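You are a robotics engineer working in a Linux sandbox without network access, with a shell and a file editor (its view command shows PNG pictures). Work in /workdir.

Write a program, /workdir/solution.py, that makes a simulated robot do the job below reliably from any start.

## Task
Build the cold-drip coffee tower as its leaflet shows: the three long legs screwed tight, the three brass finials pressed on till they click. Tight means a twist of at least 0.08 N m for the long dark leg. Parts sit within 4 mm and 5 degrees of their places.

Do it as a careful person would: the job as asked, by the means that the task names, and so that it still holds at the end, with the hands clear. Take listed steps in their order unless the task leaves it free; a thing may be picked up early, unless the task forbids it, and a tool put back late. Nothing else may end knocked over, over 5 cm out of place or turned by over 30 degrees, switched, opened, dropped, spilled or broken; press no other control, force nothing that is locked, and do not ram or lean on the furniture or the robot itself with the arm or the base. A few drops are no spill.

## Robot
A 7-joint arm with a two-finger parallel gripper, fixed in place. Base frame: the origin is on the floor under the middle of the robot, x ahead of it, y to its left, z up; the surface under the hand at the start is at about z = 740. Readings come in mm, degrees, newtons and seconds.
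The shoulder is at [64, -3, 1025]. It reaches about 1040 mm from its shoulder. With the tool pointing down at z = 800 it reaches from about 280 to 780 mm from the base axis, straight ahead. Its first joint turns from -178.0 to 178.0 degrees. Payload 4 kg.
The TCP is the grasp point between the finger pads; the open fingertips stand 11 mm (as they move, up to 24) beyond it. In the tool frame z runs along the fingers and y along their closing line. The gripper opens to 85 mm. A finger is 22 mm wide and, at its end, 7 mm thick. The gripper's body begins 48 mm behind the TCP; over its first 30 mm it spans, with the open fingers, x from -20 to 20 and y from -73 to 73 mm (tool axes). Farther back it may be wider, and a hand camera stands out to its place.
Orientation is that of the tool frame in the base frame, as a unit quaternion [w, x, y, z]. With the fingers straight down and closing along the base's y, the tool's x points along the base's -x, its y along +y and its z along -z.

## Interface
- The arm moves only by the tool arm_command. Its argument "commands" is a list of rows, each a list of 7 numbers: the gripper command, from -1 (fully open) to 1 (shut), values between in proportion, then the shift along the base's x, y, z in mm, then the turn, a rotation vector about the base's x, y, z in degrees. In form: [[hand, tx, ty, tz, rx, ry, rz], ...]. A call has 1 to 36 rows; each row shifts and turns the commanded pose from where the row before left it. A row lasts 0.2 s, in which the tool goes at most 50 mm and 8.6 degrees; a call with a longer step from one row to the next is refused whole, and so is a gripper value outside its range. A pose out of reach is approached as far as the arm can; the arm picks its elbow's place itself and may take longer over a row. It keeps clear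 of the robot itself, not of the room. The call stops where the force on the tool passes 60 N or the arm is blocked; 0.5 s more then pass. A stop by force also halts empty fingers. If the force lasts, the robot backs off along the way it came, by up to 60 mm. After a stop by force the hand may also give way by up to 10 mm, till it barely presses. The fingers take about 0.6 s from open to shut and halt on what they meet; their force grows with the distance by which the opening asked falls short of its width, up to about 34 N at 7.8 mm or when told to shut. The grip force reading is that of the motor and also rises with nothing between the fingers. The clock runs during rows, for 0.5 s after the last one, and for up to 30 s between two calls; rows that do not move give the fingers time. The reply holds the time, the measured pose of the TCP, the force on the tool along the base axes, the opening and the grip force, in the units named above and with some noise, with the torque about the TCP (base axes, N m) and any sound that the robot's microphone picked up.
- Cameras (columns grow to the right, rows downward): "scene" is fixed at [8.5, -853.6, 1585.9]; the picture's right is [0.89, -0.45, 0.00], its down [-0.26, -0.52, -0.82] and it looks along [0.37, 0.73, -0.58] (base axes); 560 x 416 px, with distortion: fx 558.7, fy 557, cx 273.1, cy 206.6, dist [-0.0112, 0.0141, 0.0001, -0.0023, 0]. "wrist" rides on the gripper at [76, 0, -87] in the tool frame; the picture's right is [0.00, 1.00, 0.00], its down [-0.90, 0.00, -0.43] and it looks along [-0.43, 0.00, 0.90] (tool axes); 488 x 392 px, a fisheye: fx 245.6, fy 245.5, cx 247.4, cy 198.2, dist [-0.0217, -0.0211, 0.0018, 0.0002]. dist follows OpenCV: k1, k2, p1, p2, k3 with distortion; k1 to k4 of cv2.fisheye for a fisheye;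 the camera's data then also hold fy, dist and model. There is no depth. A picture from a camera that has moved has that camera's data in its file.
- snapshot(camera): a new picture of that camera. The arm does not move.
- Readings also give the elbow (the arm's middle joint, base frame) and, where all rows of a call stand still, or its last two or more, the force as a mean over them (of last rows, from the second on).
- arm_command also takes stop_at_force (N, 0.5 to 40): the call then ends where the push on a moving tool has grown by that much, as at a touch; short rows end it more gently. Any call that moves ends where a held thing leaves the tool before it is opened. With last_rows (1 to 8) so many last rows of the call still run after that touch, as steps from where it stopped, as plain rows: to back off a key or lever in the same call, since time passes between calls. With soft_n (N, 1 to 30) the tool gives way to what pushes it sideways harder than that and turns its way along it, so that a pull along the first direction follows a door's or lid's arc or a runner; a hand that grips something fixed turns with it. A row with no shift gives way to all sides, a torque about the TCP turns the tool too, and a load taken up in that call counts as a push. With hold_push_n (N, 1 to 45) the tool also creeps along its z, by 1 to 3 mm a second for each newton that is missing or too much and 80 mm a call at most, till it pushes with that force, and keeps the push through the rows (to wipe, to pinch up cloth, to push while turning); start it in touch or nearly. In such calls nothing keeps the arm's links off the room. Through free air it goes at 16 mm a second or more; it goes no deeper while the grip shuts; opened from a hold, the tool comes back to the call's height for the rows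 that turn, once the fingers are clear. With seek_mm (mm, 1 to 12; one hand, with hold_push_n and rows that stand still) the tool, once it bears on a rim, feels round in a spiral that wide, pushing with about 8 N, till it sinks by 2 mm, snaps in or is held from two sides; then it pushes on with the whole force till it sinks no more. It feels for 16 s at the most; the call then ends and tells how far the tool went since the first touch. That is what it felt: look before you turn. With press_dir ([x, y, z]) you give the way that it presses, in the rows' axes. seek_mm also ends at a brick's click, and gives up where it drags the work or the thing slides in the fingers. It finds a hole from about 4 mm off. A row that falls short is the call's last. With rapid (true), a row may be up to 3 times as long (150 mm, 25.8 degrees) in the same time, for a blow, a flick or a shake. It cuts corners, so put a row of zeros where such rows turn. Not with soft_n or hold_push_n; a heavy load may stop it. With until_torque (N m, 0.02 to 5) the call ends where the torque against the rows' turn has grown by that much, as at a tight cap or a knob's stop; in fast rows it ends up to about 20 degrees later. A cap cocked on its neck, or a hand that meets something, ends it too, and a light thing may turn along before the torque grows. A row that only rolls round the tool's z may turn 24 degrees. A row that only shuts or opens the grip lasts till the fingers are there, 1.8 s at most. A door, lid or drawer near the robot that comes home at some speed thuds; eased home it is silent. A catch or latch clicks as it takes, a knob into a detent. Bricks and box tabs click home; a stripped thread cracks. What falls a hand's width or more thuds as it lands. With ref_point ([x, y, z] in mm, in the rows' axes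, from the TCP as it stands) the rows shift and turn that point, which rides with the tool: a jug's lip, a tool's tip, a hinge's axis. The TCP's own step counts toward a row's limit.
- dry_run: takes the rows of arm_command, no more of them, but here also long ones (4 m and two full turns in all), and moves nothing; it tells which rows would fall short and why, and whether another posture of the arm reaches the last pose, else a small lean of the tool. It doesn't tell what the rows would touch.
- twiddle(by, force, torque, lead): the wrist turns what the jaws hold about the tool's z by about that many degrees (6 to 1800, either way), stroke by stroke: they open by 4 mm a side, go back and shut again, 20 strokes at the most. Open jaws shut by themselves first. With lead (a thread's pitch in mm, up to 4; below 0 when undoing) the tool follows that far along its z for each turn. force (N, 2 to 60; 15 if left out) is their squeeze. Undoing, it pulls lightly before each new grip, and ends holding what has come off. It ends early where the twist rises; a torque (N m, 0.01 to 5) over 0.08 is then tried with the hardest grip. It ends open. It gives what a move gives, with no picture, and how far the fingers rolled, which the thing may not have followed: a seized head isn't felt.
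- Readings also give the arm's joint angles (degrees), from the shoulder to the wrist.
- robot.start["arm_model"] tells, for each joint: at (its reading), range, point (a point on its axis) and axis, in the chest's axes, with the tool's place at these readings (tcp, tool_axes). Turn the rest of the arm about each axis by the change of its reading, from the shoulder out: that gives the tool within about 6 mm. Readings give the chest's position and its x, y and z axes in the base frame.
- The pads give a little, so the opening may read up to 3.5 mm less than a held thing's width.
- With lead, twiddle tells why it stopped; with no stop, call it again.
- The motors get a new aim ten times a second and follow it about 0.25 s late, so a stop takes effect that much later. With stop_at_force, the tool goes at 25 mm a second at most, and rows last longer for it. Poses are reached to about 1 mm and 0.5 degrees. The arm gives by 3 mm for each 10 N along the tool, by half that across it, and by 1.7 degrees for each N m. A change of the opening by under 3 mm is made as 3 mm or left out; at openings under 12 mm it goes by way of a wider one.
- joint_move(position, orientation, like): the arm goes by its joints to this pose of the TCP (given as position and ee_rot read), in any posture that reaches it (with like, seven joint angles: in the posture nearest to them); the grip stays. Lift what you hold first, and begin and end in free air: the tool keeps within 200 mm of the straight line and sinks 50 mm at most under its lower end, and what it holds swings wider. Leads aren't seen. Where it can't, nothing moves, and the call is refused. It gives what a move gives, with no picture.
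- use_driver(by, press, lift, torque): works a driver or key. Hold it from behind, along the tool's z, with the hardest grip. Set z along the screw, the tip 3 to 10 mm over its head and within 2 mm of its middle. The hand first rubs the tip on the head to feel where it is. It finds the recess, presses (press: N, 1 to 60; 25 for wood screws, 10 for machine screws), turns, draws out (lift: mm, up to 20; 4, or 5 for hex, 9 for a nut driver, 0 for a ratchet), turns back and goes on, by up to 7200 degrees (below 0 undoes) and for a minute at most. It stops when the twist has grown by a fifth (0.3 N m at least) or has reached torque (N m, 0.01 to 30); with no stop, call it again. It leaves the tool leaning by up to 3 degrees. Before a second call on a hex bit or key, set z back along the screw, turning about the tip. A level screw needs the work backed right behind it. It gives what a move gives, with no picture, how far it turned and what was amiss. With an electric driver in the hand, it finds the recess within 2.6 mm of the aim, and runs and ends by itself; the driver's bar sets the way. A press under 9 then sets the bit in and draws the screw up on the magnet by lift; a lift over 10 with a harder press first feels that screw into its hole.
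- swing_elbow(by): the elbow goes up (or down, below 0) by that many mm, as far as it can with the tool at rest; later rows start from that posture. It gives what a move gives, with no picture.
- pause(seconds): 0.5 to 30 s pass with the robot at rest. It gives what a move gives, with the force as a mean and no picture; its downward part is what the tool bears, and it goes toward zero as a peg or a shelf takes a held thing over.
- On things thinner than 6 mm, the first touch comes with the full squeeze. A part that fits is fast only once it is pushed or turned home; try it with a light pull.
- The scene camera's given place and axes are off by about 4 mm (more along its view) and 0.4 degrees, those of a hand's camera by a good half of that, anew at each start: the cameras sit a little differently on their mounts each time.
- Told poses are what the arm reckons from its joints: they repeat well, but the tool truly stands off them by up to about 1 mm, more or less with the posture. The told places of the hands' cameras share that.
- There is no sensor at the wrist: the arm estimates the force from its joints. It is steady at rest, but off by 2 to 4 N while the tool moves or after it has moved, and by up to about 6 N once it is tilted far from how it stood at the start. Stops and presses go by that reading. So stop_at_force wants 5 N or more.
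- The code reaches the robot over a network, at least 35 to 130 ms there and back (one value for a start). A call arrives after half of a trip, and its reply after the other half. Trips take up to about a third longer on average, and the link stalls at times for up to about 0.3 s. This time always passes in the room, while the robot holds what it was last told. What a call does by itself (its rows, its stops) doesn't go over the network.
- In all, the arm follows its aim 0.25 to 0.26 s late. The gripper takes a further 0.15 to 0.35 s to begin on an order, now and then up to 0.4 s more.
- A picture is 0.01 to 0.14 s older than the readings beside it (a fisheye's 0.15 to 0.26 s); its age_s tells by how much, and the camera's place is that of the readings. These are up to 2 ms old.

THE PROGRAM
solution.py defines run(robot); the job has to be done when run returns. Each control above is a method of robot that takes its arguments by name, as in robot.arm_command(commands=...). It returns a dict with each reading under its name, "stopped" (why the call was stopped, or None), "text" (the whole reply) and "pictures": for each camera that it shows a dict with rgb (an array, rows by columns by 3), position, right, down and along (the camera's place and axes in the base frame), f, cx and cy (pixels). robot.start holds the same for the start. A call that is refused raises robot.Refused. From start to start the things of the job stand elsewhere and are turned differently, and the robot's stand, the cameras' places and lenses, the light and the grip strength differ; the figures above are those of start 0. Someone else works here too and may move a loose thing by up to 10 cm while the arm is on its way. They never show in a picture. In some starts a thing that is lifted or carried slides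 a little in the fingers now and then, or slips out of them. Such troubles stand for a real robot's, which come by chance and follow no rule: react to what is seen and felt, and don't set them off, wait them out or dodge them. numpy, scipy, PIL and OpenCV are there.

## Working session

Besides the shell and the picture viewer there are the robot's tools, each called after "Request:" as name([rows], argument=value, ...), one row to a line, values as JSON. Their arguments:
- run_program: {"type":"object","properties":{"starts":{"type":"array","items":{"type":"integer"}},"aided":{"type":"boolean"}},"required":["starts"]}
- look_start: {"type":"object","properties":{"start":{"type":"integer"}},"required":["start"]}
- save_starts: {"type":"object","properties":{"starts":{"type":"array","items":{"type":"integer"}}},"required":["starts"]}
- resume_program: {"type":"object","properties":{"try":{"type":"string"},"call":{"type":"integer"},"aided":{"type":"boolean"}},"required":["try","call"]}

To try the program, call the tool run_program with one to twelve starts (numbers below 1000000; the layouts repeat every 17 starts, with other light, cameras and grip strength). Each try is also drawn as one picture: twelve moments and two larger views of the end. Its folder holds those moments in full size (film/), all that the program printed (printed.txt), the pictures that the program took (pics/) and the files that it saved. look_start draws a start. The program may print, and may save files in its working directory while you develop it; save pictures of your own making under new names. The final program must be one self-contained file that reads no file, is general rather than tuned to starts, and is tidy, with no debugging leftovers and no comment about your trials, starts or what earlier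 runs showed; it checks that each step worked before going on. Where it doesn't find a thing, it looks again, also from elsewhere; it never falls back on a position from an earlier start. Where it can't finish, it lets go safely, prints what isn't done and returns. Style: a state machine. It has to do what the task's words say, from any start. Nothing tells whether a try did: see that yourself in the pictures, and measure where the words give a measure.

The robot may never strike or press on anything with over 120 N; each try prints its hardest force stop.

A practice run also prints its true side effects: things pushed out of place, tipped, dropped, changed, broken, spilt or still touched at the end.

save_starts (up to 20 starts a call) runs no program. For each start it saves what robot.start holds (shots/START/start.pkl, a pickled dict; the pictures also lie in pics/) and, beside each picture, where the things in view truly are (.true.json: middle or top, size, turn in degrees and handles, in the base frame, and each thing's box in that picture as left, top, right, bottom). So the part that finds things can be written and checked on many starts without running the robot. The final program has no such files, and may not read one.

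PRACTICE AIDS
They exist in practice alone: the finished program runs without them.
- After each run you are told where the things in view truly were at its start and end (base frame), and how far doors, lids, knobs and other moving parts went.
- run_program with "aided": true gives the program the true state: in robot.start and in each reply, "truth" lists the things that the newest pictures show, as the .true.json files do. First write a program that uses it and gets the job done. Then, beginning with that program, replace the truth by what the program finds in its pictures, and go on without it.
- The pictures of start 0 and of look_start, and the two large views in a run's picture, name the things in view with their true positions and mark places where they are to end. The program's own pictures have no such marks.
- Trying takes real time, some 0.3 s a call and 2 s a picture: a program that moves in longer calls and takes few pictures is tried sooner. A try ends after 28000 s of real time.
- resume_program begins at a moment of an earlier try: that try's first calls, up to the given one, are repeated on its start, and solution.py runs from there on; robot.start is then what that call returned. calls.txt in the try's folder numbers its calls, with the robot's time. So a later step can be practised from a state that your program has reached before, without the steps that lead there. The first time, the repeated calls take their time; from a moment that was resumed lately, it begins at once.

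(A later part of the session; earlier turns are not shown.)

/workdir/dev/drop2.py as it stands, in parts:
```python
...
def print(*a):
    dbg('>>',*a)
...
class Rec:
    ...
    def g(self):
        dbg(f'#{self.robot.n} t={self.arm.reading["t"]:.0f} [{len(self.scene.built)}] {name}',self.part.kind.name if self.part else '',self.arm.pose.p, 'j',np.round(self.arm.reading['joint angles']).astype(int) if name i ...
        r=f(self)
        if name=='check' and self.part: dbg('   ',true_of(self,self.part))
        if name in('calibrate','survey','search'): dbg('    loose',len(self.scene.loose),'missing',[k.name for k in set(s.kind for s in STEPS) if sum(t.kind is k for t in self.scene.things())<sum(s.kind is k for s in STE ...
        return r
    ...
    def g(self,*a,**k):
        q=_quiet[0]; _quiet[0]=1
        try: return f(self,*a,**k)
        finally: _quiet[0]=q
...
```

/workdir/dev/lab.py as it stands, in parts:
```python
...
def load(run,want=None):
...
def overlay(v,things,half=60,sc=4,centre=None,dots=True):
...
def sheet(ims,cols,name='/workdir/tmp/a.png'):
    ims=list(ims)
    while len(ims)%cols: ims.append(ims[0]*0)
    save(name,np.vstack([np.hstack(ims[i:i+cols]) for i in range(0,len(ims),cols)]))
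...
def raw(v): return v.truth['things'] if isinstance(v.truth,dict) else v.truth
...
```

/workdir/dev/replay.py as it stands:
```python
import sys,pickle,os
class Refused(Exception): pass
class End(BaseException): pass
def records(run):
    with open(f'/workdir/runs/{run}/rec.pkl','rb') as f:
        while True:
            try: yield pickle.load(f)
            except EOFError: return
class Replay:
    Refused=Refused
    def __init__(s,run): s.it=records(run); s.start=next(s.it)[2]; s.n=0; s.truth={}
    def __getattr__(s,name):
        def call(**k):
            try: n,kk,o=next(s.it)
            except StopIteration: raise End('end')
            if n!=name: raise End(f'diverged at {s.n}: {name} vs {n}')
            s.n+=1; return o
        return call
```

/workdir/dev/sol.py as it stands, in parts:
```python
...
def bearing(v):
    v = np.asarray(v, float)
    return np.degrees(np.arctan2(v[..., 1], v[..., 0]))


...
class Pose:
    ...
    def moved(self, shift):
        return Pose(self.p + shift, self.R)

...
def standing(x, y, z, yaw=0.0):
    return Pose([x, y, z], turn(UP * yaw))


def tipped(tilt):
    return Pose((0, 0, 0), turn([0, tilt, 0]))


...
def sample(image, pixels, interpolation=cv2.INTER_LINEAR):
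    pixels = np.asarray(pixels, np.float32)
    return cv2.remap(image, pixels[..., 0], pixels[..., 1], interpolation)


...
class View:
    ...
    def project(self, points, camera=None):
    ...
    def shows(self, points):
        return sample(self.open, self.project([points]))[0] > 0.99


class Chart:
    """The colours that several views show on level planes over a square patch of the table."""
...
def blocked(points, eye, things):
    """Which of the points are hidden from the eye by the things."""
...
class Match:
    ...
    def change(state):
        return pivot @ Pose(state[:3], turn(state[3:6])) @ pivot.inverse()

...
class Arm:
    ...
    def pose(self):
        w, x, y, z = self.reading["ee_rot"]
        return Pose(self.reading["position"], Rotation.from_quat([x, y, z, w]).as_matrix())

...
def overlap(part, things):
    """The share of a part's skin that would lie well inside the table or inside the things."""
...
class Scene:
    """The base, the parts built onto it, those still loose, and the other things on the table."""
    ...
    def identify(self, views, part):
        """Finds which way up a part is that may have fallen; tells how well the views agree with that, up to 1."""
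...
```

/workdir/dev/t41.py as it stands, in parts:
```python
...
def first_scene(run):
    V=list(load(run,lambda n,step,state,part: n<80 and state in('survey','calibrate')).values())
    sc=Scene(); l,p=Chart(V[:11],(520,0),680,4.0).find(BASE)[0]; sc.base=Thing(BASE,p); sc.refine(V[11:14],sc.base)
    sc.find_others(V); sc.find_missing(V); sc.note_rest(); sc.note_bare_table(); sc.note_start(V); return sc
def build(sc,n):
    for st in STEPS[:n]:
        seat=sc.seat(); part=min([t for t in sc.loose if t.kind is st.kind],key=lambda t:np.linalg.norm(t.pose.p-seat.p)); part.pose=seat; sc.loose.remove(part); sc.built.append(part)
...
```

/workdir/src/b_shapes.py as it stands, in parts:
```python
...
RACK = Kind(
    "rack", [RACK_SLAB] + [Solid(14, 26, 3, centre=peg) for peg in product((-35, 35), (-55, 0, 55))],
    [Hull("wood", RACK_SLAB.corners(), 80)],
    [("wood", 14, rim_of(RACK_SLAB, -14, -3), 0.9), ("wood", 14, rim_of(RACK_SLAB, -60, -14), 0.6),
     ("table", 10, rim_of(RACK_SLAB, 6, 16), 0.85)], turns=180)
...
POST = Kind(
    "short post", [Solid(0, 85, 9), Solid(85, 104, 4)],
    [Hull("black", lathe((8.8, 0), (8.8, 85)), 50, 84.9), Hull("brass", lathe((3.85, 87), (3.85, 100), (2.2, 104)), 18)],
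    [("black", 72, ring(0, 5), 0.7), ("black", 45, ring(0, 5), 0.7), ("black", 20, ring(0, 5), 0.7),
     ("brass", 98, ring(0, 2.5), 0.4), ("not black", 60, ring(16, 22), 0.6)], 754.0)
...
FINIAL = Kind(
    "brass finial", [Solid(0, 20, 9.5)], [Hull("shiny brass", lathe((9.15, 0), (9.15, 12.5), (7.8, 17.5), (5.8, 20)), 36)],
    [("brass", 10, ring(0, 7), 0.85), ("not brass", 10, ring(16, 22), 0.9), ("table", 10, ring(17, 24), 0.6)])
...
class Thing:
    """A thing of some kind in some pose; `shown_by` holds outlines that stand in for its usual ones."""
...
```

```bash
cd /workdir/dev; cat > t50.py <<'E'
from lab import *
V=load('029_start6',lambda n,*a: 799<n<=832)
good=Thing(POST,standing(641.3,29.8,0,80)@tipped(99)); good.pose=good.pose.moved((641.3,29.8,753.5)-good.middle)
bad=Thing(POST,standing(641.3,29.8,0,-100)@tipped(80)); bad.pose=bad.pose.moved((637.9,10.5,758.1)-bad.middle)
print(list(V))
sheet([overlay(v,[good],70,3,dots=False) for v in V.values()],4)
E
python t50.py
```

```text
[803, 806, 809, 814, 817, 820, 824, 831]
```

View /workdir/tmp/a.png

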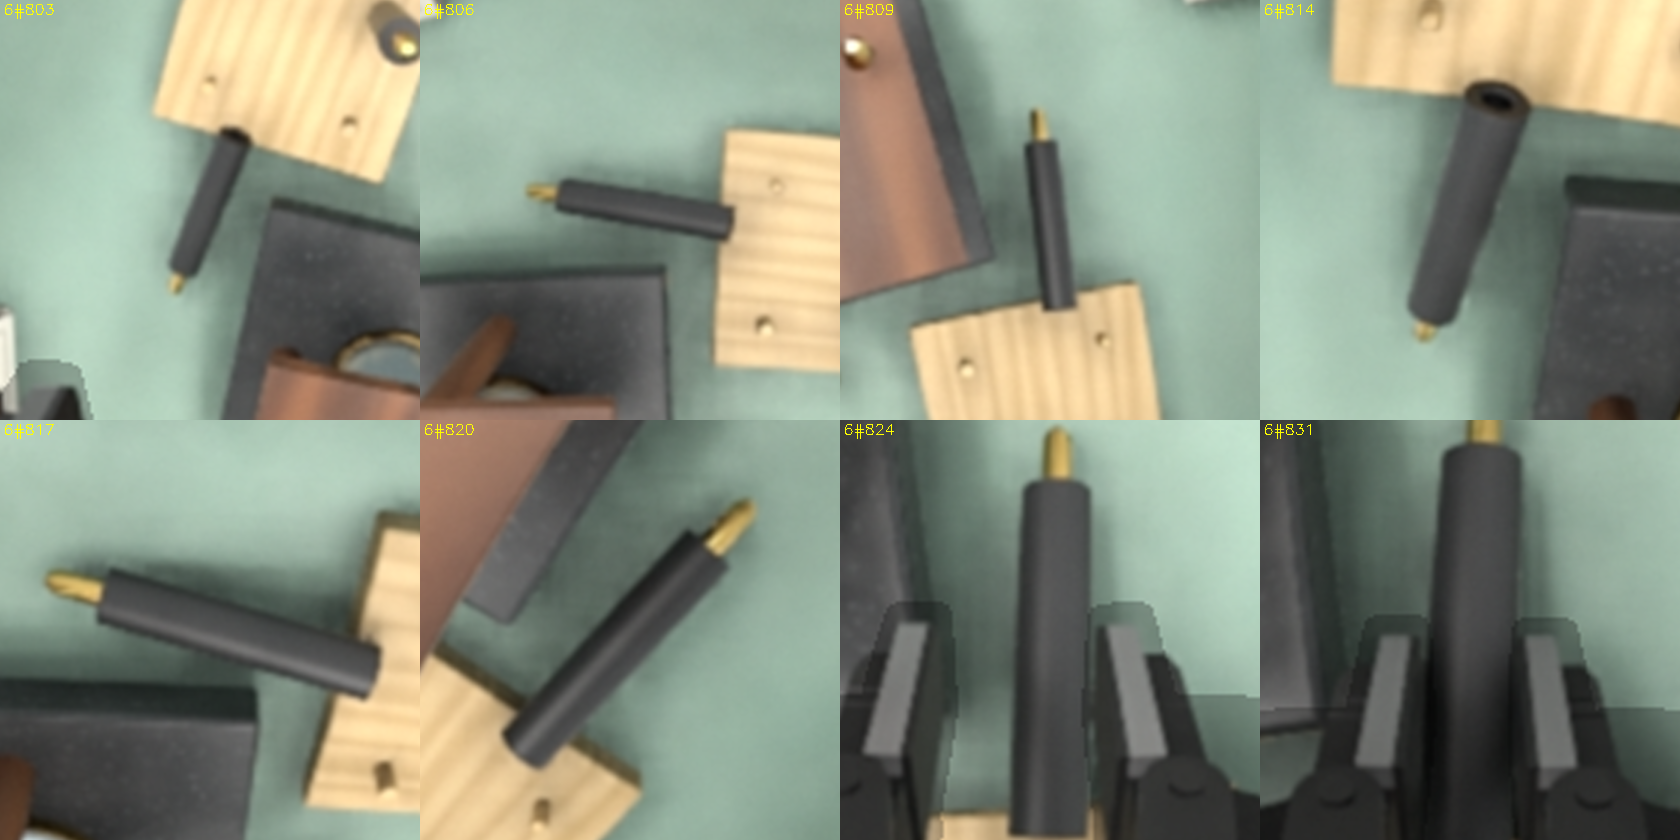

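```bash
cd /workdir/dev; cat > t51.py <<'E'
from t41 import *
import sol
sc=first_scene('029_start6'); build(sc,8)
V=load('029_start6',lambda n,*a: 809<n<=820)
part=min([t for t in sc.loose if t.kind is POST],key=lambda t:np.linalg.norm(t.pose.p-(580,-37,754)))
part.pose=standing(641.3,29.8,0,80)@tipped(98); part.pose=part.pose.moved((641.3,29.8,752.7)-part.middle)
_fit=Scene.fit
def fit(s,views,g,spread,searches=(9,5,3,2),pivot=None,others=None):
    r=_fit(s,views,g,spread,searches,pivot,others); t=Thing(g[0].kind,r.change@g[0].pose)
    print('  fit',g[0].middle,round(g[0].pose.tilt),round(bearing(g[0].pose.R[:,2])),'->',t.middle,round(t.pose.tilt),round(bearing(t.pose.R[:,2])),r.met,r.shown,round(r.closeness),round(overlap(t,others),3)); return r
Scene.fit=fit
_ff=Chart.find_fallen
def ff(s,kind,poses,*a,**k):
    r=_ff(s,kind,poses,*a,**k)
    if r[0][0]>0.3: t=Thing(kind,r[0][1]); print('guess',round(r[0][0],2),t.middle,round(t.pose.tilt),round(bearing(t.pose.R[:,2])))
    return r
Chart.find_fallen=ff
sc.identify(list(V.values()),part)
E
python t51.py
```

```text
guess 0.55 [632.92  33.29 806.  ] 0 0
guess 0.64 [628.42  31.79 815.  ] 0 0
guess 0.53 [631.42  22.79 792.  ] 0 0
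guess 0.53 [626.69  36.39 763.  ] 90 40
guess 1.04 [636.88  28.96 763.  ] 90 75
guess 0.79 [641.92  29.29 763.  ] 90 90
guess 0.62 [628.64   1.68 763.  ] 90 -140
guess 1.35 [631.96   9.11 763.  ] 90 -105
guess 1.1 [640.42   7.29 763.  ] 90 -90
guess 0.74 [635.13  10.07 763.  ] 90 -45
guess 0.49 [631.19  34.89 772.  ] 90 40
guess 0.92 [639.74  26.25 772.  ] 90 85
guess 0.77 [640.42  30.79 772.  ] 90 90
guess 0.68 [628.64  18.18 772.  ] 90 -140
guess 1.19 [637.27   7.43 772.  ] 90 -100
guess 1.05 [632.92   7.29 772.  ] 90 -90
guess 0.62 [633.63  22.07 772.  ] 90 -45
guess 1.41 [638.38  31.96 749.  ] 90 75
guess 0.98 [646.42  30.79 749.  ] 90 90
guess 0.62 [630.14   4.68 749.  ] 90 -140
guess 1.41 [634.27   5.93 749.  ] 90 -100
guess 1.21 [640.42  14.79 749.  ] 90 -90
guess 0.87 [629.13   5.57 749.  ] 90 -45
guess 0.67 [645.38  -1.89 895.2 ] 90 5
guess 0.4 [642.47   9.57 895.2 ] 90 125
guess 0.52 [625.24   1.24 895.2 ] 90 165
guess 0.53 [653.74  21.83 895.2 ] 90 -165
guess 0.46 [643.31   2.01 895.2 ] 90 -130
guess 0.36 [657.02  35.01 895.2 ] 90 -50
guess 0.73 [646.19  36.18 895.2 ] 90 -40
guess 0.61 [618.75  29.55 806.56] 15 18
guess 0.65 [617.86  14.27 806.56] 15 54
guess 0.68 [632.97  23.27 806.56] 15 126
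guess 0.92 [621.73  25.4  806.56] 15 153
guess 1.01 [624.49  34.4  806.56] 15 -171
guess 0.88 [623.68  28.55 806.56] 15 -135
guess 0.66 [635.92  41.33 806.56] 15 -90
guess 0.61 [618.75  28.03 806.56] 15 -18
guess 0.62 [621.61  28.4  815.56] 15 27
guess 0.73 [617.18  16.12 815.56] 15 72
guess 0.72 [620.97  21.77 815.56] 15 126
guess 0.87 [620.23  28.4  815.56] 15 153
guess 1.04 [622.99  38.9  815.56] 15 -171
guess 1.0 [622.18  33.05 815.56] 15 -135
guess 0.69 [632.92  38.33 815.56] 15 -90
guess 0.58 [621.84  32.9  815.56] 15 -9
guess 0.79 [636.88  -2.71 792.56] 15 0
guess 0.6 [634.8   13.21 792.56] 15 81
guess 0.67 [625.47   6.77 792.56] 15 126
guess 0.69 [624.73  19.4  792.56] 15 153
guess 0.9 [626.08  29.53 792.56] 15 -162
guess 0.82 [637.18  31.55 792.56] 15 -135
guess 0.83 [640.36   4.3  792.56] 15 -54
guess 0.83 [639.16   1.55 792.56] 15 -45
guess 0.66 [647.65   0.94 803.53] 30 27
guess 0.59 [620.71  13.13 803.53] 30 54
guess 0.83 [615.76  13.52 803.53] 30 117
guess 0.67 [613.06  15.64 803.53] 30 135
guess 0.96 [626.07  33.49 803.53] 30 -144
guess 0.95 [626.56  35.93 803.53] 30 -135
guess 0.89 [642.66   9.09 803.53] 30 -81
guess 0.59 [654.28  17.93 803.53] 30 -45
guess 0.48 [618.76  21.08 812.53] 30 36
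guess 0.75 [620.71  17.63 812.53] 30 54
guess 0.92 [614.95  16.8  812.53] 30 108
guess 0.75 [623.9   25.75 812.53] 30 162
guess 0.93 [626.07  39.49 812.53] 30 -144
guess 1.02 [623.26  36.55 812.53] 30 -117
guess 0.91 [642.66   1.59 812.53] 30 -81
guess 0.59 [655.15  17.63 812.53] 30 -27
guess 0.5 [641.93  -2.75 789.53] 30 18
guess 0.59 [637.38   3.3  789.53] 30 72
guess 0.8 [619.62   7.13 789.53] 30 126
guess 0.79 [620.56   8.14 789.53] 30 135
guess 0.85 [629.07  28.99 789.53] 30 -144
guess 0.88 [628.06  34.43 789.53] 30 -135
guess 1.14 [642.66  21.09 789.53] 30 -81
guess 0.56 [666.28   8.93 789.53] 30 -45
guess 0.63 [663.21  39.36 791.2 ] 55 36
guess 0.67 [631.13  45.47 791.2 ] 55 81
guess 1.02 [637.7   45.47 791.2 ] 55 99
guess 0.53 [631.98   5.32 791.2 ] 55 153
guess 0.65 [631.12  22.71 791.2 ] 55 -144
guess 1.04 [634.7 -10.4 791.2] 55 -99
guess 0.9 [634.42 -10.5  791.2 ] 55 -90
guess 0.66 [665.35  13.25 791.2 ] 55 -27
guess 0.68 [666.85  38.32 800.2 ] 55 27
guess 0.65 [626.63  40.97 800.2 ] 55 81
guess 0.95 [634.7   48.47 800.2 ] 55 99
guess 0.47 [628.98   9.82 800.2 ] 55 153
guess 0.6 [631.12  33.21 800.2 ] 55 -144
guess 0.87 [627.51  33.38 800.2 ] 55 -108
guess 0.73 [643.42  18.   800.2 ] 55 -90
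guess 0.71 [668.82  12.88 800.2 ] 55 -18
guess 0.59 [652.71  42.36 777.2 ] 55 36
guess 0.89 [632.63  37.97 777.2 ] 55 81
guess 1.11 [634.42  42.57 777.2 ] 55 90
guess 0.43 [633.02   1.19 777.2 ] 55 162
guess 0.58 [625.12  24.21 777.2 ] 55 -144
guess 1.14 [631.7 -10.4 777.2] 55 -99
guess 1.1 [631.42 -10.5  777.2 ] 55 -90
guess 0.61 [623.42  14.28 777.2 ] 55 -45
guess 0.52 [641.84  37.18 776.15] 75 36
guess 0.83 [635.85  31.85 776.15] 75 81
guess 1.01 [638.92  34.96 776.15] 75 90
guess 0.35 [641.85   0.22 776.15] 75 171
guess 0.52 [635.99  20.39 776.15] 75 -144
guess 1.33 [635.98   0.22 776.15] 75 -99
guess 1.09 [638.92  -1.39 776.15] 75 -90
guess 0.6 [649.91  20.8  776.15] 75 -45
guess 0.65 [648.09  -4.21 785.15] 75 0
guess 0.76 [631.35  36.35 785.15] 75 81
guess 0.95 [637.42  34.96 785.15] 75 90
guess 0.47 [641.85   3.22 785.15] 75 171
guess 0.53 [640.49  21.89 785.15] 75 -144
guess 1.29 [634.48  -2.78 785.15] 75 -99
guess 0.96 [632.92  -8.89 785.15] 75 -90
guess 0.64 [651.59  11.12 785.15] 75 -27
guess 0.59 [629.84  41.68 762.15] 75 36
guess 1.03 [634.35  28.85 762.15] 75 81
guess 0.87 [643.42  34.96 762.15] 75 90
guess 0.53 [628.49  14.39 762.15] 75 -144
guess 1.35 [631.48   9.22 762.15] 75 -99
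guess 1.12 [643.42  10.61 762.15] 75 -90
guess 0.68 [637.91  -0.2  762.15] 75 -45
guess 0.45 [624.08   9.01 908.35] 75 108
guess 0.53 [644.99  40.18 908.35] 75 144
guess 0.53 [626.69  36.39 763.  ] 90 40
guess 1.04 [636.88  28.96 763.  ] 90 75
guess 0.79 [641.92  29.29 763.  ] 90 90
guess 0.62 [628.64   1.68 763.  ] 90 -140
guess 1.35 [631.96   9.11 763.  ] 90 -105
guess 1.1 [640.42   7.29 763.  ] 90 -90
guess 0.74 [635.13  10.07 763.  ] 90 -45
guess 0.49 [631.19  34.89 772.  ] 90 40
guess 0.92 [639.74  26.25 772.  ] 90 85
guess 0.77 [640.42  30.79 772.  ] 90 90
guess 0.68 [628.64  18.18 772.  ] 90 -140
guess 1.19 [637.27   7.43 772.  ] 90 -100
guess 1.05 [632.92   7.29 772.  ] 90 -90
guess 0.62 [633.63  22.07 772.  ] 90 -45
guess 1.41 [638.38  31.96 749.  ] 90 75
guess 0.98 [646.42  30.79 749.  ] 90 90
guess 0.62 [630.14   4.68 749.  ] 90 -140
guess 1.41 [634.27   5.93 749.  ] 90 -100
guess 1.21 [640.42  14.79 749.  ] 90 -90
guess 0.87 [629.13   5.57 749.  ] 90 -45
guess 0.67 [645.38  -1.89 895.2 ] 90 5
guess 0.4 [642.47   9.57 895.2 ] 90 125
guess 0.52 [625.24   1.24 895.2 ] 90 165
guess 0.53 [653.74  21.83 895.2 ] 90 -165
guess 0.46 [643.31   2.01 895.2 ] 90 -130
guess 0.36 [657.02  35.01 895.2 ] 90 -50
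guess 0.73 [646.19  36.18 895.2 ] 90 -40
guess 0.34 [626.84  40.18 771.32] 105 36
guess 1.06 [640.35  27.35 771.32] 105 81
guess 0.75 [641.92  25.96 771.32] 105 90
guess 0.65 [634.49   2.39 771.32] 105 -144
guess 1.18 [634.48   4.72 771.32] 105 -99
guess 1.32 [638.92   6.11 771.32] 105 -90
guess 0.68 [640.91   7.3  771.32] 105 -45
guess 0.47 [628.34  40.18 780.32] 105 36
guess 0.9 [640.35  31.85 780.32] 105 81
guess 0.73 [640.42  30.46 780.32] 105 90
guess 0.63 [616.49   3.89 780.32] 105 -144
guess 0.99 [637.48   6.22 780.32] 105 -99
guess 1.14 [637.42  13.61 780.32] 105 -90
guess 0.62 [622.91   5.8  780.32] 105 -45
guess 1.19 [644.85  27.35 757.32] 105 81
guess 1.0 [644.92  27.46 757.32] 105 90
guess 0.68 [629.99  -3.61 757.32] 105 -144
guess 1.27 [631.48  10.72 757.32] 105 -99
guess 1.28 [631.42   1.61 757.32] 105 -90
guess 0.78 [628.91   4.3  757.32] 105 -45
guess 0.95 [672.59  25.45 903.52] 105 27
guess 0.53 [665.31  24.21 903.52] 105 54
guess 0.47 [652.35  31.72 903.52] 105 171
guess 0.45 [653.74  27.29 903.52] 105 180
guess 0.41 [640.75 -10.89 903.52] 105 -117
guess 0.47 [660.81  27.36 903.52] 105 -54
guess 0.45 [670.48  25.85 903.52] 105 -9
guess 0.4 [631.71  42.36 787.1 ] 125 36
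guess 0.73 [630.45  43.22 787.1 ] 125 63
guess 0.81 [641.92  33.57 787.1 ] 125 90
guess 0.64 [631.12  10.71 787.1 ] 125 -144
guess 0.87 [636.88   0.85 787.1 ] 125 -117
guess 0.83 [635.63   7.6  787.1 ] 125 -81
guess 0.77 [629.35   4.25 787.1 ] 125 -27
guess 0.51 [634.71  45.36 796.1 ] 125 36
guess 0.88 [629.32  39.19 796.1 ] 125 72
guess 0.52 [643.42  36.57 796.1 ] 125 90
guess 0.57 [646.12  12.21 796.1 ] 125 -144
guess 0.84 [616.7   6.1 796.1] 125 -99
guess 0.82 [622.42  12.   796.1 ] 125 -90
guess 0.67 [632.35   7.25 796.1 ] 125 -27
guess 1.29 [643.13  37.97 773.1 ] 125 81
guess 0.97 [646.42  38.07 773.1 ] 125 90
guess 0.83 [640.52  -3.62 773.1 ] 125 -162
guess 1.05 [635.01   0.38 773.1 ] 125 -108
guess 1.12 [638.92  15.   773.1 ] 125 -90
guess 0.9 [633.85  -3.25 773.1 ] 125 -27
guess 0.32 [640.92  48.49 804.23] 160 81
guess 0.3 [641.92  48.53 804.23] 160 90
guess 0.39 [637.79  -6.12 804.23] 160 -144
guess 0.5 [618.41   4.7  804.23] 160 -108
guess 0.45 [621.42   3.08 804.23] 160 -81
guess 0.36 [634.31  45.26 813.23] 160 27
guess 0.32 [639.29  -6.12 813.23] 160 -144
guess 0.43 [617.41   6.08 813.23] 160 -99
guess 0.49 [618.92   6.2  813.23] 160 -72
guess 0.68 [639.33  47.91 790.23] 160 54
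guess 0.47 [647.41  46.99 790.23] 160 99
guess 0.68 [634.79  -6.12 790.23] 160 -144
guess 0.7 [635.12  -2.01 790.23] 160 -135
guess 0.54 [633.33  -2.34 790.23] 160 -54
guess 0.38 [633.71  -5.01 790.23] 160 -45
  fit [634.27   5.93 749.  ] 90 -100 -> [639.88   9.12 749.  ] 90 -97 65 127 58 0.337
  fit [639.88   9.12 749.  ] 90 -97 -> [638.73  10.   754.1 ] 86 -99 81 128 72 0.022
  fit [634.27   5.93 749.  ] 90 -100 -> [639.88   9.12 749.  ] 90 -97 65 127 58 0.337
  fit [639.88   9.12 749.  ] 90 -97 -> [638.73  10.   754.1 ] 86 -99 81 128 72 0.022
  fit [638.38  31.96 749.  ] 90 75 -> [639.95  27.41 749.  ] 90 79 77 180 66 0.065
  fit [639.95  27.41 749.  ] 90 79 -> [641.08  28.82 754.91] 100 80 128 170 115 0.0
  fit [638.38  31.96 749.  ] 90 75 -> [639.95  27.41 749.  ] 90 79 77 180 66 0.065
  fit [639.95  27.41 749.  ] 90 79 -> [641.08  28.82 754.91] 100 80 128 170 115 0.0
  fit [631.96   9.11 763.  ] 90 -105 -> [636.83  10.69 763.  ] 90 -97 62 189 55 0.0
  fit [636.83  10.69 763.  ] 90 -97 -> [637.9   10.37 758.34] 80 -100 113 189 106 0.0
  fit [631.96   9.11 763.  ] 90 -105 -> [636.83  10.69 763.  ] 90 -97 62 189 55 0.0
  fit [636.83  10.69 763.  ] 90 -97 -> [637.9   10.37 758.34] 80 -100 113 189 106 0.0
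  fit [640.42  14.79 749.  ] 90 -90 -> [640.01   9.82 749.  ] 90 -97 71 136 61 0.337
  fit [640.01   9.82 749.  ] 90 -97 -> [638.83   9.99 753.93] 86 -98 82 129 73 0.022
  fit [640.42  14.79 749.  ] 90 -90 -> [640.01   9.82 749.  ] 90 -97 71 136 61 0.337
  fit [640.01   9.82 749.  ] 90 -97 -> [638.83   9.99 753.93] 86 -98 82 129 73 0.022
  fit [637.27   7.43 772.  ] 90 -100 -> [635.04  13.38 772.  ] 90 -98 48 188 40 0.0
  fit [635.04  13.38 772.  ] 90 -98 -> [635.28  13.75 770.86] 89 -98 52 188 43 0.0
  fit [637.27   7.43 772.  ] 90 -100 -> [635.04  13.38 772.  ] 90 -98 48 188 40 0.0
  fit [635.04  13.38 772.  ] 90 -98 -> [635.28  13.75 770.86] 89 -98 52 188 43 0.0
  fit [631.48   9.22 762.15] 75 -99 -> [637.9   10.34 758.37] 80 -100 113 188 105 0.0
  fit [635.98   0.22 776.15] 75 -99 -> [637.9   10.25 758.5 ] 80 -100 116 188 105 0.0
  fit [638.92   6.11 771.32] 105 -90 -> [634.71   8.75 771.08] 105 -94 43 188 34 0.0
  fit [640.42   7.29 763.  ] 90 -90 -> [636.91  10.95 763.  ] 90 -97 64 189 56 0.0
  fit [636.91  10.95 763.  ] 90 -97 -> [637.9   10.38 758.34] 80 -100 114 189 106 0.0
  fit [640.42   7.29 763.  ] 90 -90 -> [636.91  10.95 763.  ] 90 -97 64 189 56 0.0
  fit [636.91  10.95 763.  ] 90 -97 -> [637.9   10.38 758.34] 80 -100 114 189 106 0.0
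  fit [643.13  37.97 773.1 ] 125 81 -> [644.51  35.77 774.58] 125 83 57 185 45 0.0
  fit [634.48  -2.78 785.15] 75 -99 -> [635.43  -4.89 786.59] 73 -94 35 187 31 0.0
  fit [631.42   1.61 757.32] 105 -90 -> [634.54  -4.69 764.31] 109 -93 33 124 29 0.25
  fit [631.48  10.72 757.32] 105 -99 -> [637.06  10.77 761.69] 95 -97 51 132 42 0.005
  fit [632.92   7.29 772.  ] 90 -90 -> [635.11  13.78 772.  ] 90 -98 47 188 41 0.0
  fit [635.11  13.78 772.  ] 90 -98 -> [635.3   13.77 770.81] 89 -98 52 188 43 0.0
  fit [632.92   7.29 772.  ] 90 -90 -> [635.11  13.78 772.  ] 90 -98 47 188 41 0.0
  fit [635.11  13.78 772.  ] 90 -98 -> [635.3   13.77 770.81] 89 -98 52 188 43 0.0
  fit [636.88  28.96 763.  ] 90 75 -> [639.34  29.81 763.  ] 90 83 77 189 67 0.0
  fit [639.34  29.81 763.  ] 90 83 -> [641.18  29.15 755.02] 100 80 145 189 129 0.0
  fit [636.88  28.96 763.  ] 90 75 -> [639.34  29.81 763.  ] 90 83 77 189 67 0.0
  fit [639.34  29.81 763.  ] 90 83 -> [641.18  29.15 755.02] 100 80 145 189 129 0.0
  fit [644.85  27.35 757.32] 105 81 -> [641.18  29.15 755.03] 100 80 140 189 125 0.0
  fit [634.48   4.72 771.32] 105 -99 -> [634.86   8.6  771.35] 105 -94 43 189 39 0.0
  fit [646.42  30.79 749.  ] 90 90 -> [642.28  27.34 749.  ] 90 83 85 179 76 0.065
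  fit [642.28  27.34 749.  ] 90 83 -> [641.09  28.83 754.9 ] 100 80 128 171 115 0.0
  fit [646.42  30.79 749.  ] 90 90 -> [642.28  27.34 749.  ] 90 83 85 179 76 0.065
  fit [642.28  27.34 749.  ] 90 83 -> [641.09  28.83 754.9 ] 100 80 128 171 115 0.0
  fit [642.66  21.09 789.53] 30 -81 -> [644.48  21.06 786.71] 29 -85 27 166 24 0.005
  fit [637.42  13.61 780.32] 105 -90 -> [634.05  10.79 774.47] 100 -95 44 188 34 0.0
  fit [631.7 -10.4 777.2] 55 -99 -> [633.3   -8.   770.58] 55 -105 38 179 33 0.022
  fit [643.42  10.61 762.15] 75 -90 -> [637.92  10.37 758.37] 80 -100 117 188 107 0.0
  fit [638.92  15.   773.1 ] 125 -90 -> [636.58  17.81 766.79] 118 -89 44 158 37 0.087
   id [641.3  29.8 752.7] 0.64 [641.08  28.82 754.91] 100 80
```

```bash
cd /workdir; f=runs/029_start3/log.txt; n=$(grep -n "DROP 1[234]" $f|head -1|cut -d: -f1); tail -n +$n $f | cut -c1-190 | head -70
```

```text
DROP 13 brass finial from [546.3 116.5 890.7] snapthud
>> trouble with part 14: dropped
#994 t=2186 [13] recover brass finial [546.3 116.6 917.4] j 
#996 t=2188 [13] search brass finial [546.4 116.  967.9] j 
    identify brass finial from [567.2 177.5 988.7] score 0.15 middle [573.7 151.6 749.5] tilt 90 heading -177 1.6s true-est [240.3   8.4   0.5] z [740.0, 760.0] tilt 0
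    identify brass finial from [522.2 192.  989.2] score 0.22 middle [504.2 208.8 751.3] tilt 75 heading -0 1.5s true-est [128.8  86.2 238.7] z [979.0, 1000.0] tilt 0
    identify brass finial from [564.4 206.5 988.7] score 0.40 middle [567.1 183.7 895.7] tilt 90 heading -176 2.8s true-est [ 65.9 111.3  94.3] z [979.0, 1000.0] tilt 0
    loose 5 missing [] ['rack', 'stand', 'leaflet', 'shelf rest']
#1006 t=2208 [13] prepare brass finial [547.8 153.6 973.3] j 
    identify brass finial from [567.1 183.7 895.7] score 0.15 middle [574.8 150.8 749.5] tilt 90 heading -5 0.6s true-est [239.2   9.2   0.5] z [740.0, 760.0] tilt 0
>> trouble with part 14: the brass finial is not where it was
#1017 t=2244 [13] recover brass finial [574.6 172.  978. ] j 
#1019 t=2247 [13] search brass finial [ 574.7  172.3 1028.4] j 
    identify brass finial from [576.5 177.3 988.7] score 0.16 middle [573.9 150.9 749.5] tilt 90 heading -178 1.9s true-est [240.1   9.1   0.5] z [740.0, 760.0] tilt 0
    identify brass finial from [539.6 254.3 896.2] score 0.15 middle [538.8 226.1 990.6] tilt 33 heading -57 2.3s true-est [94.2 68.9 -0.6] z [979.0, 1000.0] tilt 0
    identify brass finial from [492.8 317.1 769.5] score 0.22 middle [487.5 327.3 751.4] tilt 90 heading 28 5.1s true-est [145.5 -32.3 238.6] z [979.0, 1000.0] tilt 0
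    loose 5 missing [] ['rack', 'stand', 'leaflet', 'shelf rest']
#1030 t=2274 [13] survey brass finial [574.1 140.4 975.2] j 
    match brass finial 11 v 11 [-1.   0.4  0. ] [ 0.   0.  -0.6] 1799/2557 -> [632.2 296.1 979.5]
    match brass finial 11 v 11 [-1.   0.4  0. ] [ 0.   0.  -0.6] 1794/2551 -> [632.2 296.1 979.5]
    identify brass finial from [590.7 213.8 988.7] score 0.18 middle [588.8 212.9 988.7] tilt 90 heading -72 4.2s true-est [44.2 82.1  1.3] z [979.0, 1000.0] tilt 0
    identify brass finial from [497.2 289.4 988.7] score 0.07 middle [522.4 288.8 753.7] tilt 15 heading 70 4.4s true-est [110.6   6.2 236.3] z [979.0, 1000.0] tilt 0
    identify brass finial from [634.8 184.2 988.7] score 0.09 middle [643.4 158.1 750. ] tilt 0 heading 0 3.6s true-est [170.6   1.9   0. ] z [740.0, 760.0] tilt 0
    loose 5 missing [] ['shelf rest', 'rack', 'stand', 'leaflet']
#1066 t=2326 [13] prepare brass finial [ 297.  -507.8 1129.9] j 
    identify brass finial from [814.6 161.2 750. ] score 0.75 middle [813.4 160.1 750. ] tilt 0 heading 0 0.7s true-est [ 0.6 -0.1  0. ] z [740.0, 760.0] tilt 0
    plan grip (0, 0, 9) yaw 15 lean 15 -> [538.4 236.3 979.5] tilt 0 yaw 30 lean 15 1.2s
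#1077 t=2383 [13] grasp brass finial [807.9 162.1 833.4] j 
    match brass finial 1 v 1 [-0.5 -0.3  0. ] [0. 0. 0.] 28/36 -> [812.9 159.8 740. ]
    match brass finial 1 v 1 [-0.5 -0.3  0. ] [0. 0. 0.] 31/36 -> [812.9 159.8 740. ]
    match brass finial 1 v 1 [-0.7  0.   0. ] [0. 0. 0.] 17/17 -> [813.6 160.  740. ]
    match brass finial 1 v 1 [-0.7  0.   0. ] [0. 0. 0.] 17/17 -> [813.6 160.  740. ]
#1090 t=2404 [13] draw_out brass finial [807.9 158.5 768.6] j 
#1093 t=2407 [13] carry brass finial [807.7 158.8 789.1] j [  5  69 -21  41  22  58  -5]
    match brass finial 1 v 1 [-0.   0.   0.7] [0. 0. 0.] 17/17 -> [ 538.7  236.3 1026.3]
    match brass finial 1 v 1 [-0.   0.   0.7] [0. 0. 0.] 17/17 -> [ 538.7  236.3 1026.3]
    match brass finial 1 v 1 [0.8 0.  0.7] [ 0.  -6.4  0. ] 9/19 -> [ 537.2  235.4 1026.4]
    match brass finial 1 v 1 [0.1 0.  0.5] [-0.  -0.3 -0. ] 17/17 -> [ 538.6  236.2 1026.1]
    match brass finial 11 v 1 [0.7 0.1 0. ] [0.  0.  0.5] 191/258 -> [632.9 296.2 979.5]
    match brass finial 11 v 1 [0.7 0.1 0. ] [0.  0.  0.5] 188/258 -> [632.9 296.2 979.5]
#1097 t=2417 [13] seat brass finial [ 533.7  233.3 1054.2] j [  3  23 -33  82  14  64  -8]
    #1108 arm_command {'stop_at_force': 7.0} [534.7, 233.1, 1009.6] F [-2.0, 0.6, 0.1] o 18.7 ["stopped in row 18: touch 
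#1108 t=2437 [13] release brass finial [ 534.7  233.1 1009.6] j 
#1110 t=2439 [13] snap_on brass finial [ 534.8  233.1 1009.5] j 
      push 1024.0 [-1.4 -0.1 10.8] 
      push 1024.0 [-1.5 -0.1 13.7] 
      push 1023.7 [-2.1 -0.4 16.5] 
      push 1023.6 [-2.  -0.8 19.6] 
      push 1023.9 [-2.5 -1.1 22.4] 
    #1123 arm_command {} [540.7, 236.3, 1022.8] F [-2.8, -1.1, 23.5] o 0.0 ['heard: snap'] 
      push 1022.8 [-2.8 -1.1 23.5] snap
#1124 t=2457 [13] check brass finial [ 540.1  235.5 1047.7] j 
    match brass finial 11 v 2 [0.  0.2 0. ] [0.  0.  0.2] 400/556 -> [633.  296.4 979.5]
    match brass finial 11 v 2 [0.  0.2 0. ] [0.  0.  0.2] 401/556 -> [633.  296.4 979.5]
    match brass finial 1 v 2 [-0.5  0.   0.2] [-0.7 -0.8  0. ] 68/72 -> [539.5 235.4 979.7]
    match brass finial 1 v 2 [-0.5  0.1  0.2] [-0.7 -0.8  0. ] 68/72 -> [539.5 235.4 979.8]
    true-est [ 0.7 -0.5  0.5] z [979.0, 1000.0] tilt 0
#1132 t=2471 [13] accept brass finial [ 534.9  222.2 1083.5] j 
#1132 t=2471 [14] prepare brass finial [ 534.9  222.2 1083.5] j 
    identify brass finial from [401.6 513.5 750. ] score 0.26 middle [403.1 514.  751.3] tilt 0 heading 0 2.6s true-est [ 136.9 -279.   238.7] z [979.0, 1000.0] tilt 0
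>> trouble with part 15: the brass finial is not where it was
#1145 t=2504 [14] recover brass finial [394.5 516.5 832.6] j 
#1147 t=2509 [14] search brass finial [393.9 516.2 882.8] j 
    identify brass finial from [512.3 395.8 896.2] score 0.08 middle [519.7 374.  757. ] tilt 17 heading 131 1.1s true-est [113.3 -79.  233. ] z [979.0, 1000.0] tilt 0
    identify brass finial from [488.1 309.3 895.7] score 0.00 middle [429.1 249.6 750. ] tilt 0 heading 0 2.5s true-est [110.9 -14.6 240. ] z [979.0, 1000.0] tilt 0
    identify brass finial from [494.3 278.3 895.7] score 0.00 middle [434.  220.8 750. ] tilt 0 heading 0 1.2s true-est [106.   14.2 240. ] z [979.0, 1000.0] tilt 0
    loose 4 missing [] ['shelf rest', 'rack', 'stand', 'leaflet']
#1158 t=2533 [14] prepare brass finial [378.6 541.6 974.3] j 
    identify brass finial from [688.7 507.7 750. ] score 0.31 middle [682.1 509.5 766.7] tilt 89 heading -177 3.8s true-est [ -49.1 -214.5  223.3] z [979.0, 1000.0] tilt 0
>> trouble with part 15: the brass finial is not where it was
```

```bash
cd /workdir/dev; cat > t50.py <<'E'
from lab import *
V=load('029_start3',lambda n,*a: 996<n<=1031)
good=Thing(FINIAL,standing(578,129,754))
print(list(V)); v=list(V.values())[0]; print([ (t['name'],t['centre'],t['tilt']) for t in raw(v) if 'finial' in t['name']])
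sheet([overlay(v,[good],45,4,dots=False) for v in V.values()],5)
E
python t50.py
```

```text
[1000, 1003, 1006, 1011, 1014, 1017, 1024, 1027, 1030]
[('brass finial', [814.0, 160.0, 750.0], 0), ('brass finial', [633.0, 295.0, 990.0], 0)]
```

View /workdir/tmp/a.png

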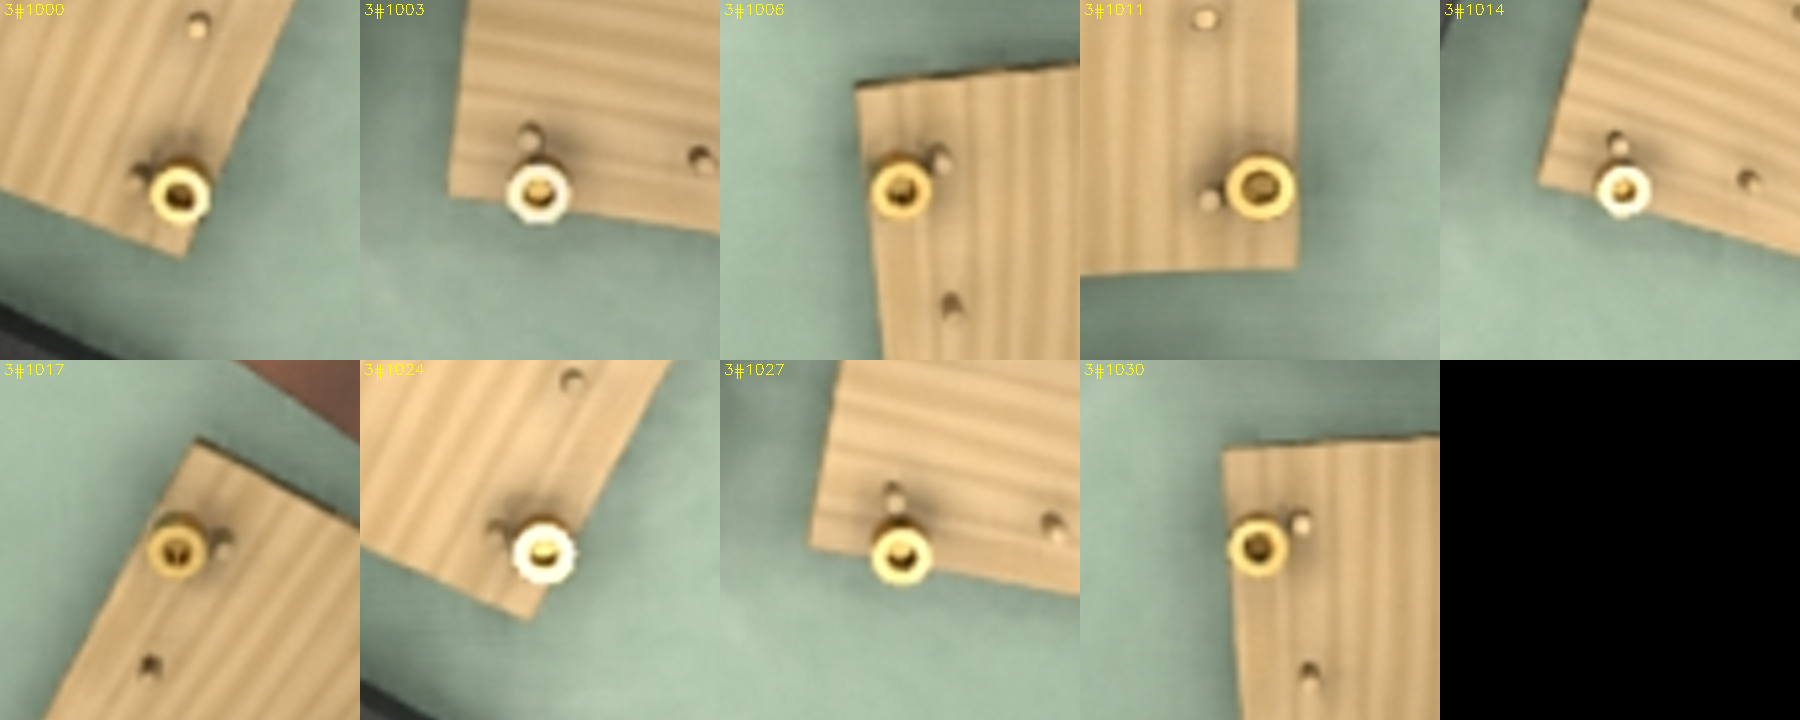

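```bash
cd /workdir/dev; cat > t52.py <<'E'
from t41 import *
import sys,cv2
ims=[]
for run in ['029_start3','029_start6','029_start0','029_start9','027_start2','027_start7','027_start13','025_start4']:
    sc=first_scene(run)
    V=list(load(run,lambda n,step,state,part: n<80 and state in('survey','calibrate')).values())
    rack=[t for t in sc.others if t.kind is RACK][0]
    W=[];B=[]
    pts=rack.pose(np.array([(x,y,14) for x in range(-50,51,4) for y in range(-75,76,4)]))
    for v in V:
        ok=v.shows(pts)&~blocked(pts,v.camera.p,sc.loose)
        if ok.sum()>50: W.append(sample(v.hue.astype(np.float32),v.project([pts[ok]]))[0])
        for f in [t for t in sc.loose if t.kind is FINIAL]:
            p=f.pose(np.array([(x,y,10) for x in range(-6,7,2) for y in range(-6,7,2) if x*x+y*y<=36]))
            if v.shows(p).all() and np.linalg.norm(v.camera.p-f.middle)<560: B.append(sample(v.hue.astype(np.float32),v.project([p]))[0])
    W=np.vstack(W);B=np.vstack(B)
    im=np.full((400,400,3),255,np.uint8)
    for P,c in((W,(200,120,0)),(B,(0,0,255))):
        for r,b,_ in P: cv2.circle(im,(int(r*600+50),int(-b*400+40)),1,c,-1)
    for r in (0,.1,.2,.3,.4,.5): cv2.line(im,(int(r*600+50),0),(int(r*600+50),400),(200,200,200),1)
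    for b in (0,.2,.4,.6,.8): cv2.line(im,(0,int(b*400+40)),(400,int(b*400+40)),(200,200,200),1)
    ims.append(im); print(run,np.percentile(W,[5,50,95],axis=0).T.round(2).tolist(),np.percentile(B,[10,50,90],axis=0).T.round(2).tolist())
sheet(ims,4)
E
python t52.py
```

```text
029_start3 [[0.26, 0.29, 0.31], [-0.24, -0.21, -0.15], [-0.39, -0.06, 0.07]] [[0.17, 0.24, 0.31], [-0.59, -0.41, -0.19], [-0.68, -0.09, 0.23]]
029_start6 [[0.26, 0.29, 0.3], [-0.23, -0.19, -0.14], [-0.29, -0.04, 0.1]] [[0.15, 0.19, 0.26], [-0.46, -0.23, -0.1], [-0.46, 0.04, 0.25]]
029_start0 [[0.27, 0.29, 0.32], [-0.25, -0.21, -0.16], [-0.34, -0.08, 0.09]] [[0.19, 0.23, 0.27], [-0.47, -0.25, -0.15], [-0.45, 0.0, 0.26]]
029_start9 [[0.27, 0.29, 0.31], [-0.23, -0.2, -0.16], [-0.36, -0.06, 0.06]] [[0.17, 0.22, 0.29], [-0.53, -0.3, -0.09], [-0.58, 0.0, 0.32]]
027_start2 [[0.26, 0.29, 0.31], [-0.22, -0.19, -0.14], [-0.25, -0.04, 0.09]] [[0.18, 0.23, 0.28], [-0.52, -0.3, -0.12], [-0.48, 0.05, 0.33]]
027_start7 [[0.26, 0.29, 0.31], [-0.23, -0.19, -0.14], [-0.29, -0.02, 0.12]] [[0.17, 0.2, 0.25], [-0.45, -0.22, -0.09], [-0.51, 0.07, 0.3]]
027_start13 [[0.27, 0.29, 0.31], [-0.23, -0.2, -0.15], [-0.29, -0.03, 0.09]] [[0.18, 0.22, 0.28], [-0.51, -0.3, -0.12], [-0.53, -0.05, 0.31]]
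025_start4 [[0.27, 0.29, 0.31], [-0.22, -0.18, -0.14], [-0.25, -0.0, 0.11]] [[0.17, 0.2, 0.25], [-0.48, -0.22, -0.12], [-0.43, 0.06, 0.29]]
```

View /workdir/tmp/a.png

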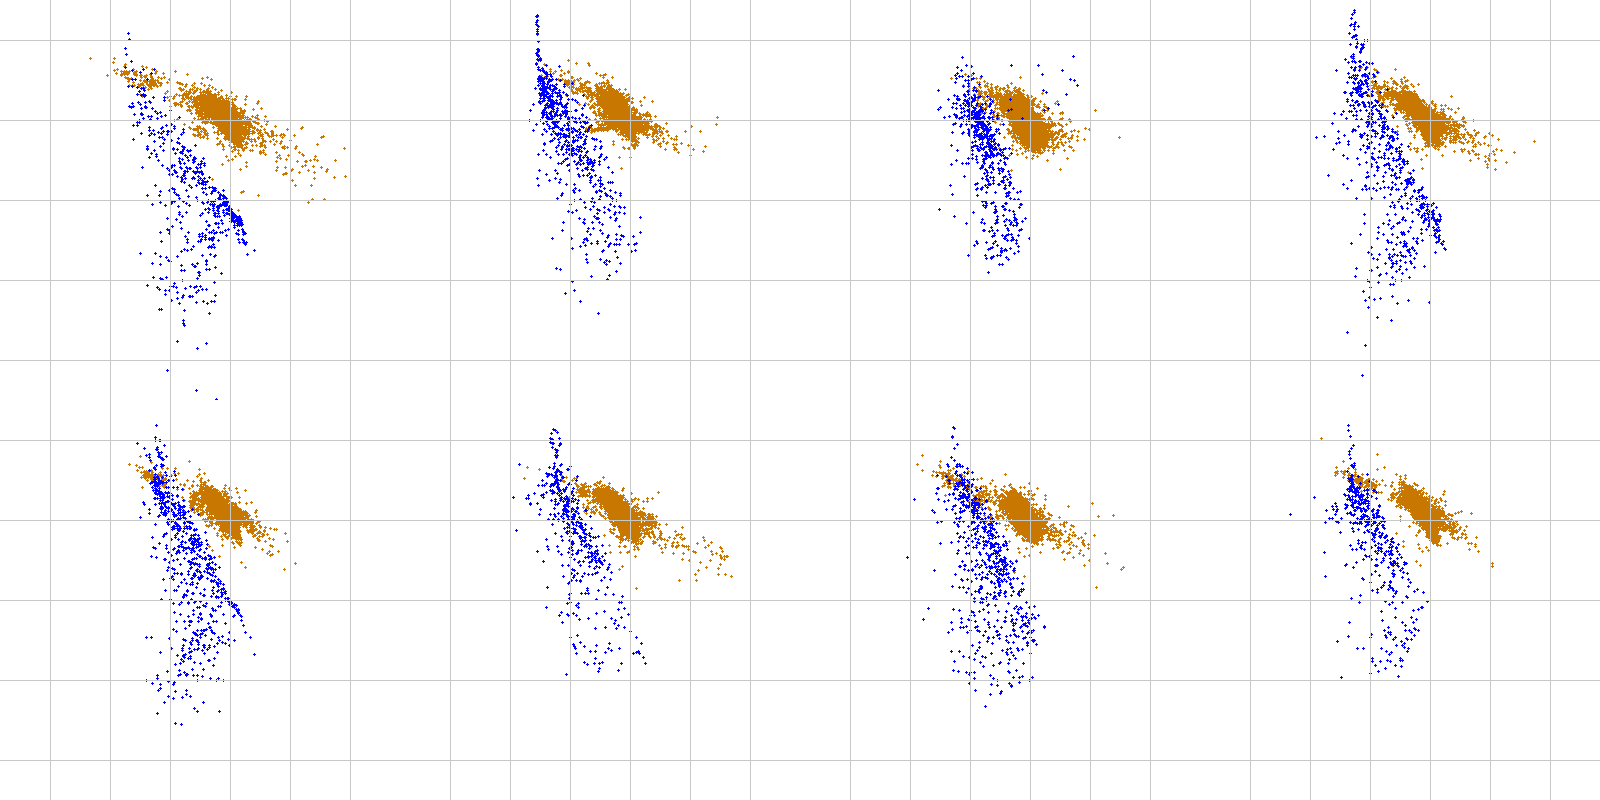

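```bash
cd /workdir/dev; nproc; free -g | head -2; cat replay.py; cat t43.py; ls ../runs | tr '\n' ' '; ls -d src_*
```

```text
2
               total        used        free      shared  buff/cache   available
Mem:               3           0           2           0           1           3
import sys,pickle,os
class Refused(Exception): pass
class End(BaseException): pass
def records(run):
    with open(f'/workdir/runs/{run}/rec.pkl','rb') as f:
        while True:
            try: yield pickle.load(f)
            except EOFError: return
class Replay:
    Refused=Refused
    def __init__(s,run): s.it=records(run); s.start=next(s.it)[2]; s.n=0; s.truth={}
    def __getattr__(s,name):
        def call(**k):
            try: n,kk,o=next(s.it)
            except StopIteration: raise End('end')
            if n!=name: raise End(f'diverged at {s.n}: {name} vs {n}')
            s.n+=1; return o
        return call
# all recorded close looks at glasses: identify again
from t41 import *
import re
for run in sys.argv[1:]:
    log=open(f'/workdir/runs/{run}/log.txt').read()
    for m in re.finditer(r'#(\d+) t=\d+ \[(\d+)\] prepare (red banded beaker|blue banded tank).*\n    identify .* from \[([^\]]*)\] score (\S+) middle \[([^\]]*)\] tilt (\d+) heading (\S+)',log):
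        n=int(m[1]); kind=KN[m[3]]; V=list(load(run,lambda k,st,state,part: n<k<n+16 and state=='prepare').values())[:3]
        sc=Scene(); sc.base=Thing(BASE,standing(0,0,0)); mid=np.array(m[6].split(),float)
        part=Thing(kind,kind.resting(int(m[7]),float(m[8]),TABLE).moved((*mid[:2],0))); sc.loose=[part]
        print(run,kind.name[:4],'was',m[5],mid,m[7],m[8],end=''); sc.identify(V,part)
011_start0 011_start1 011_start2 011_start3 011_start4 011_start5 011_start6 011_start7 011_start8 012_start10 012_start11 012_start12 012_start13 012_start14 012_start15 012_start16 012_start9 013_start0 014_start0 015_start0 015_start1 015_start2 015_start3 015_start5 015_start8 016_start0 016_start1 016_start2 016_start3 016_start4 016_start5 016_start8 016_start9 017_start0 017_start1 017_start4 017_start5 017_start8 017_start9 018_start10 018_start2 018_start6 018_start7 019_start10 019_start11 019_start2 019_start3 019_start6 019_start7 020_start12 020_start13 020_start14 020_start15 020_start16 020_start3 021_start1 021_start13 021_start4 021_start9 022_start0 023_start14 023_start8 024_start0 024_start1 024_start4 024_start5 024_start8 024_start9 025_start1 025_start12 025_start16 025_start3 025_start4 025_start8 027_start10 027_start11 027_start13 027_start15 027_start2 027_start7 028_start16 028_start4 029_start0 029_start14 029_start3 029_start5 029_start6 029_start9 src_v1
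src_v2
src_v3
src_v4
src_v5
src_v6
```

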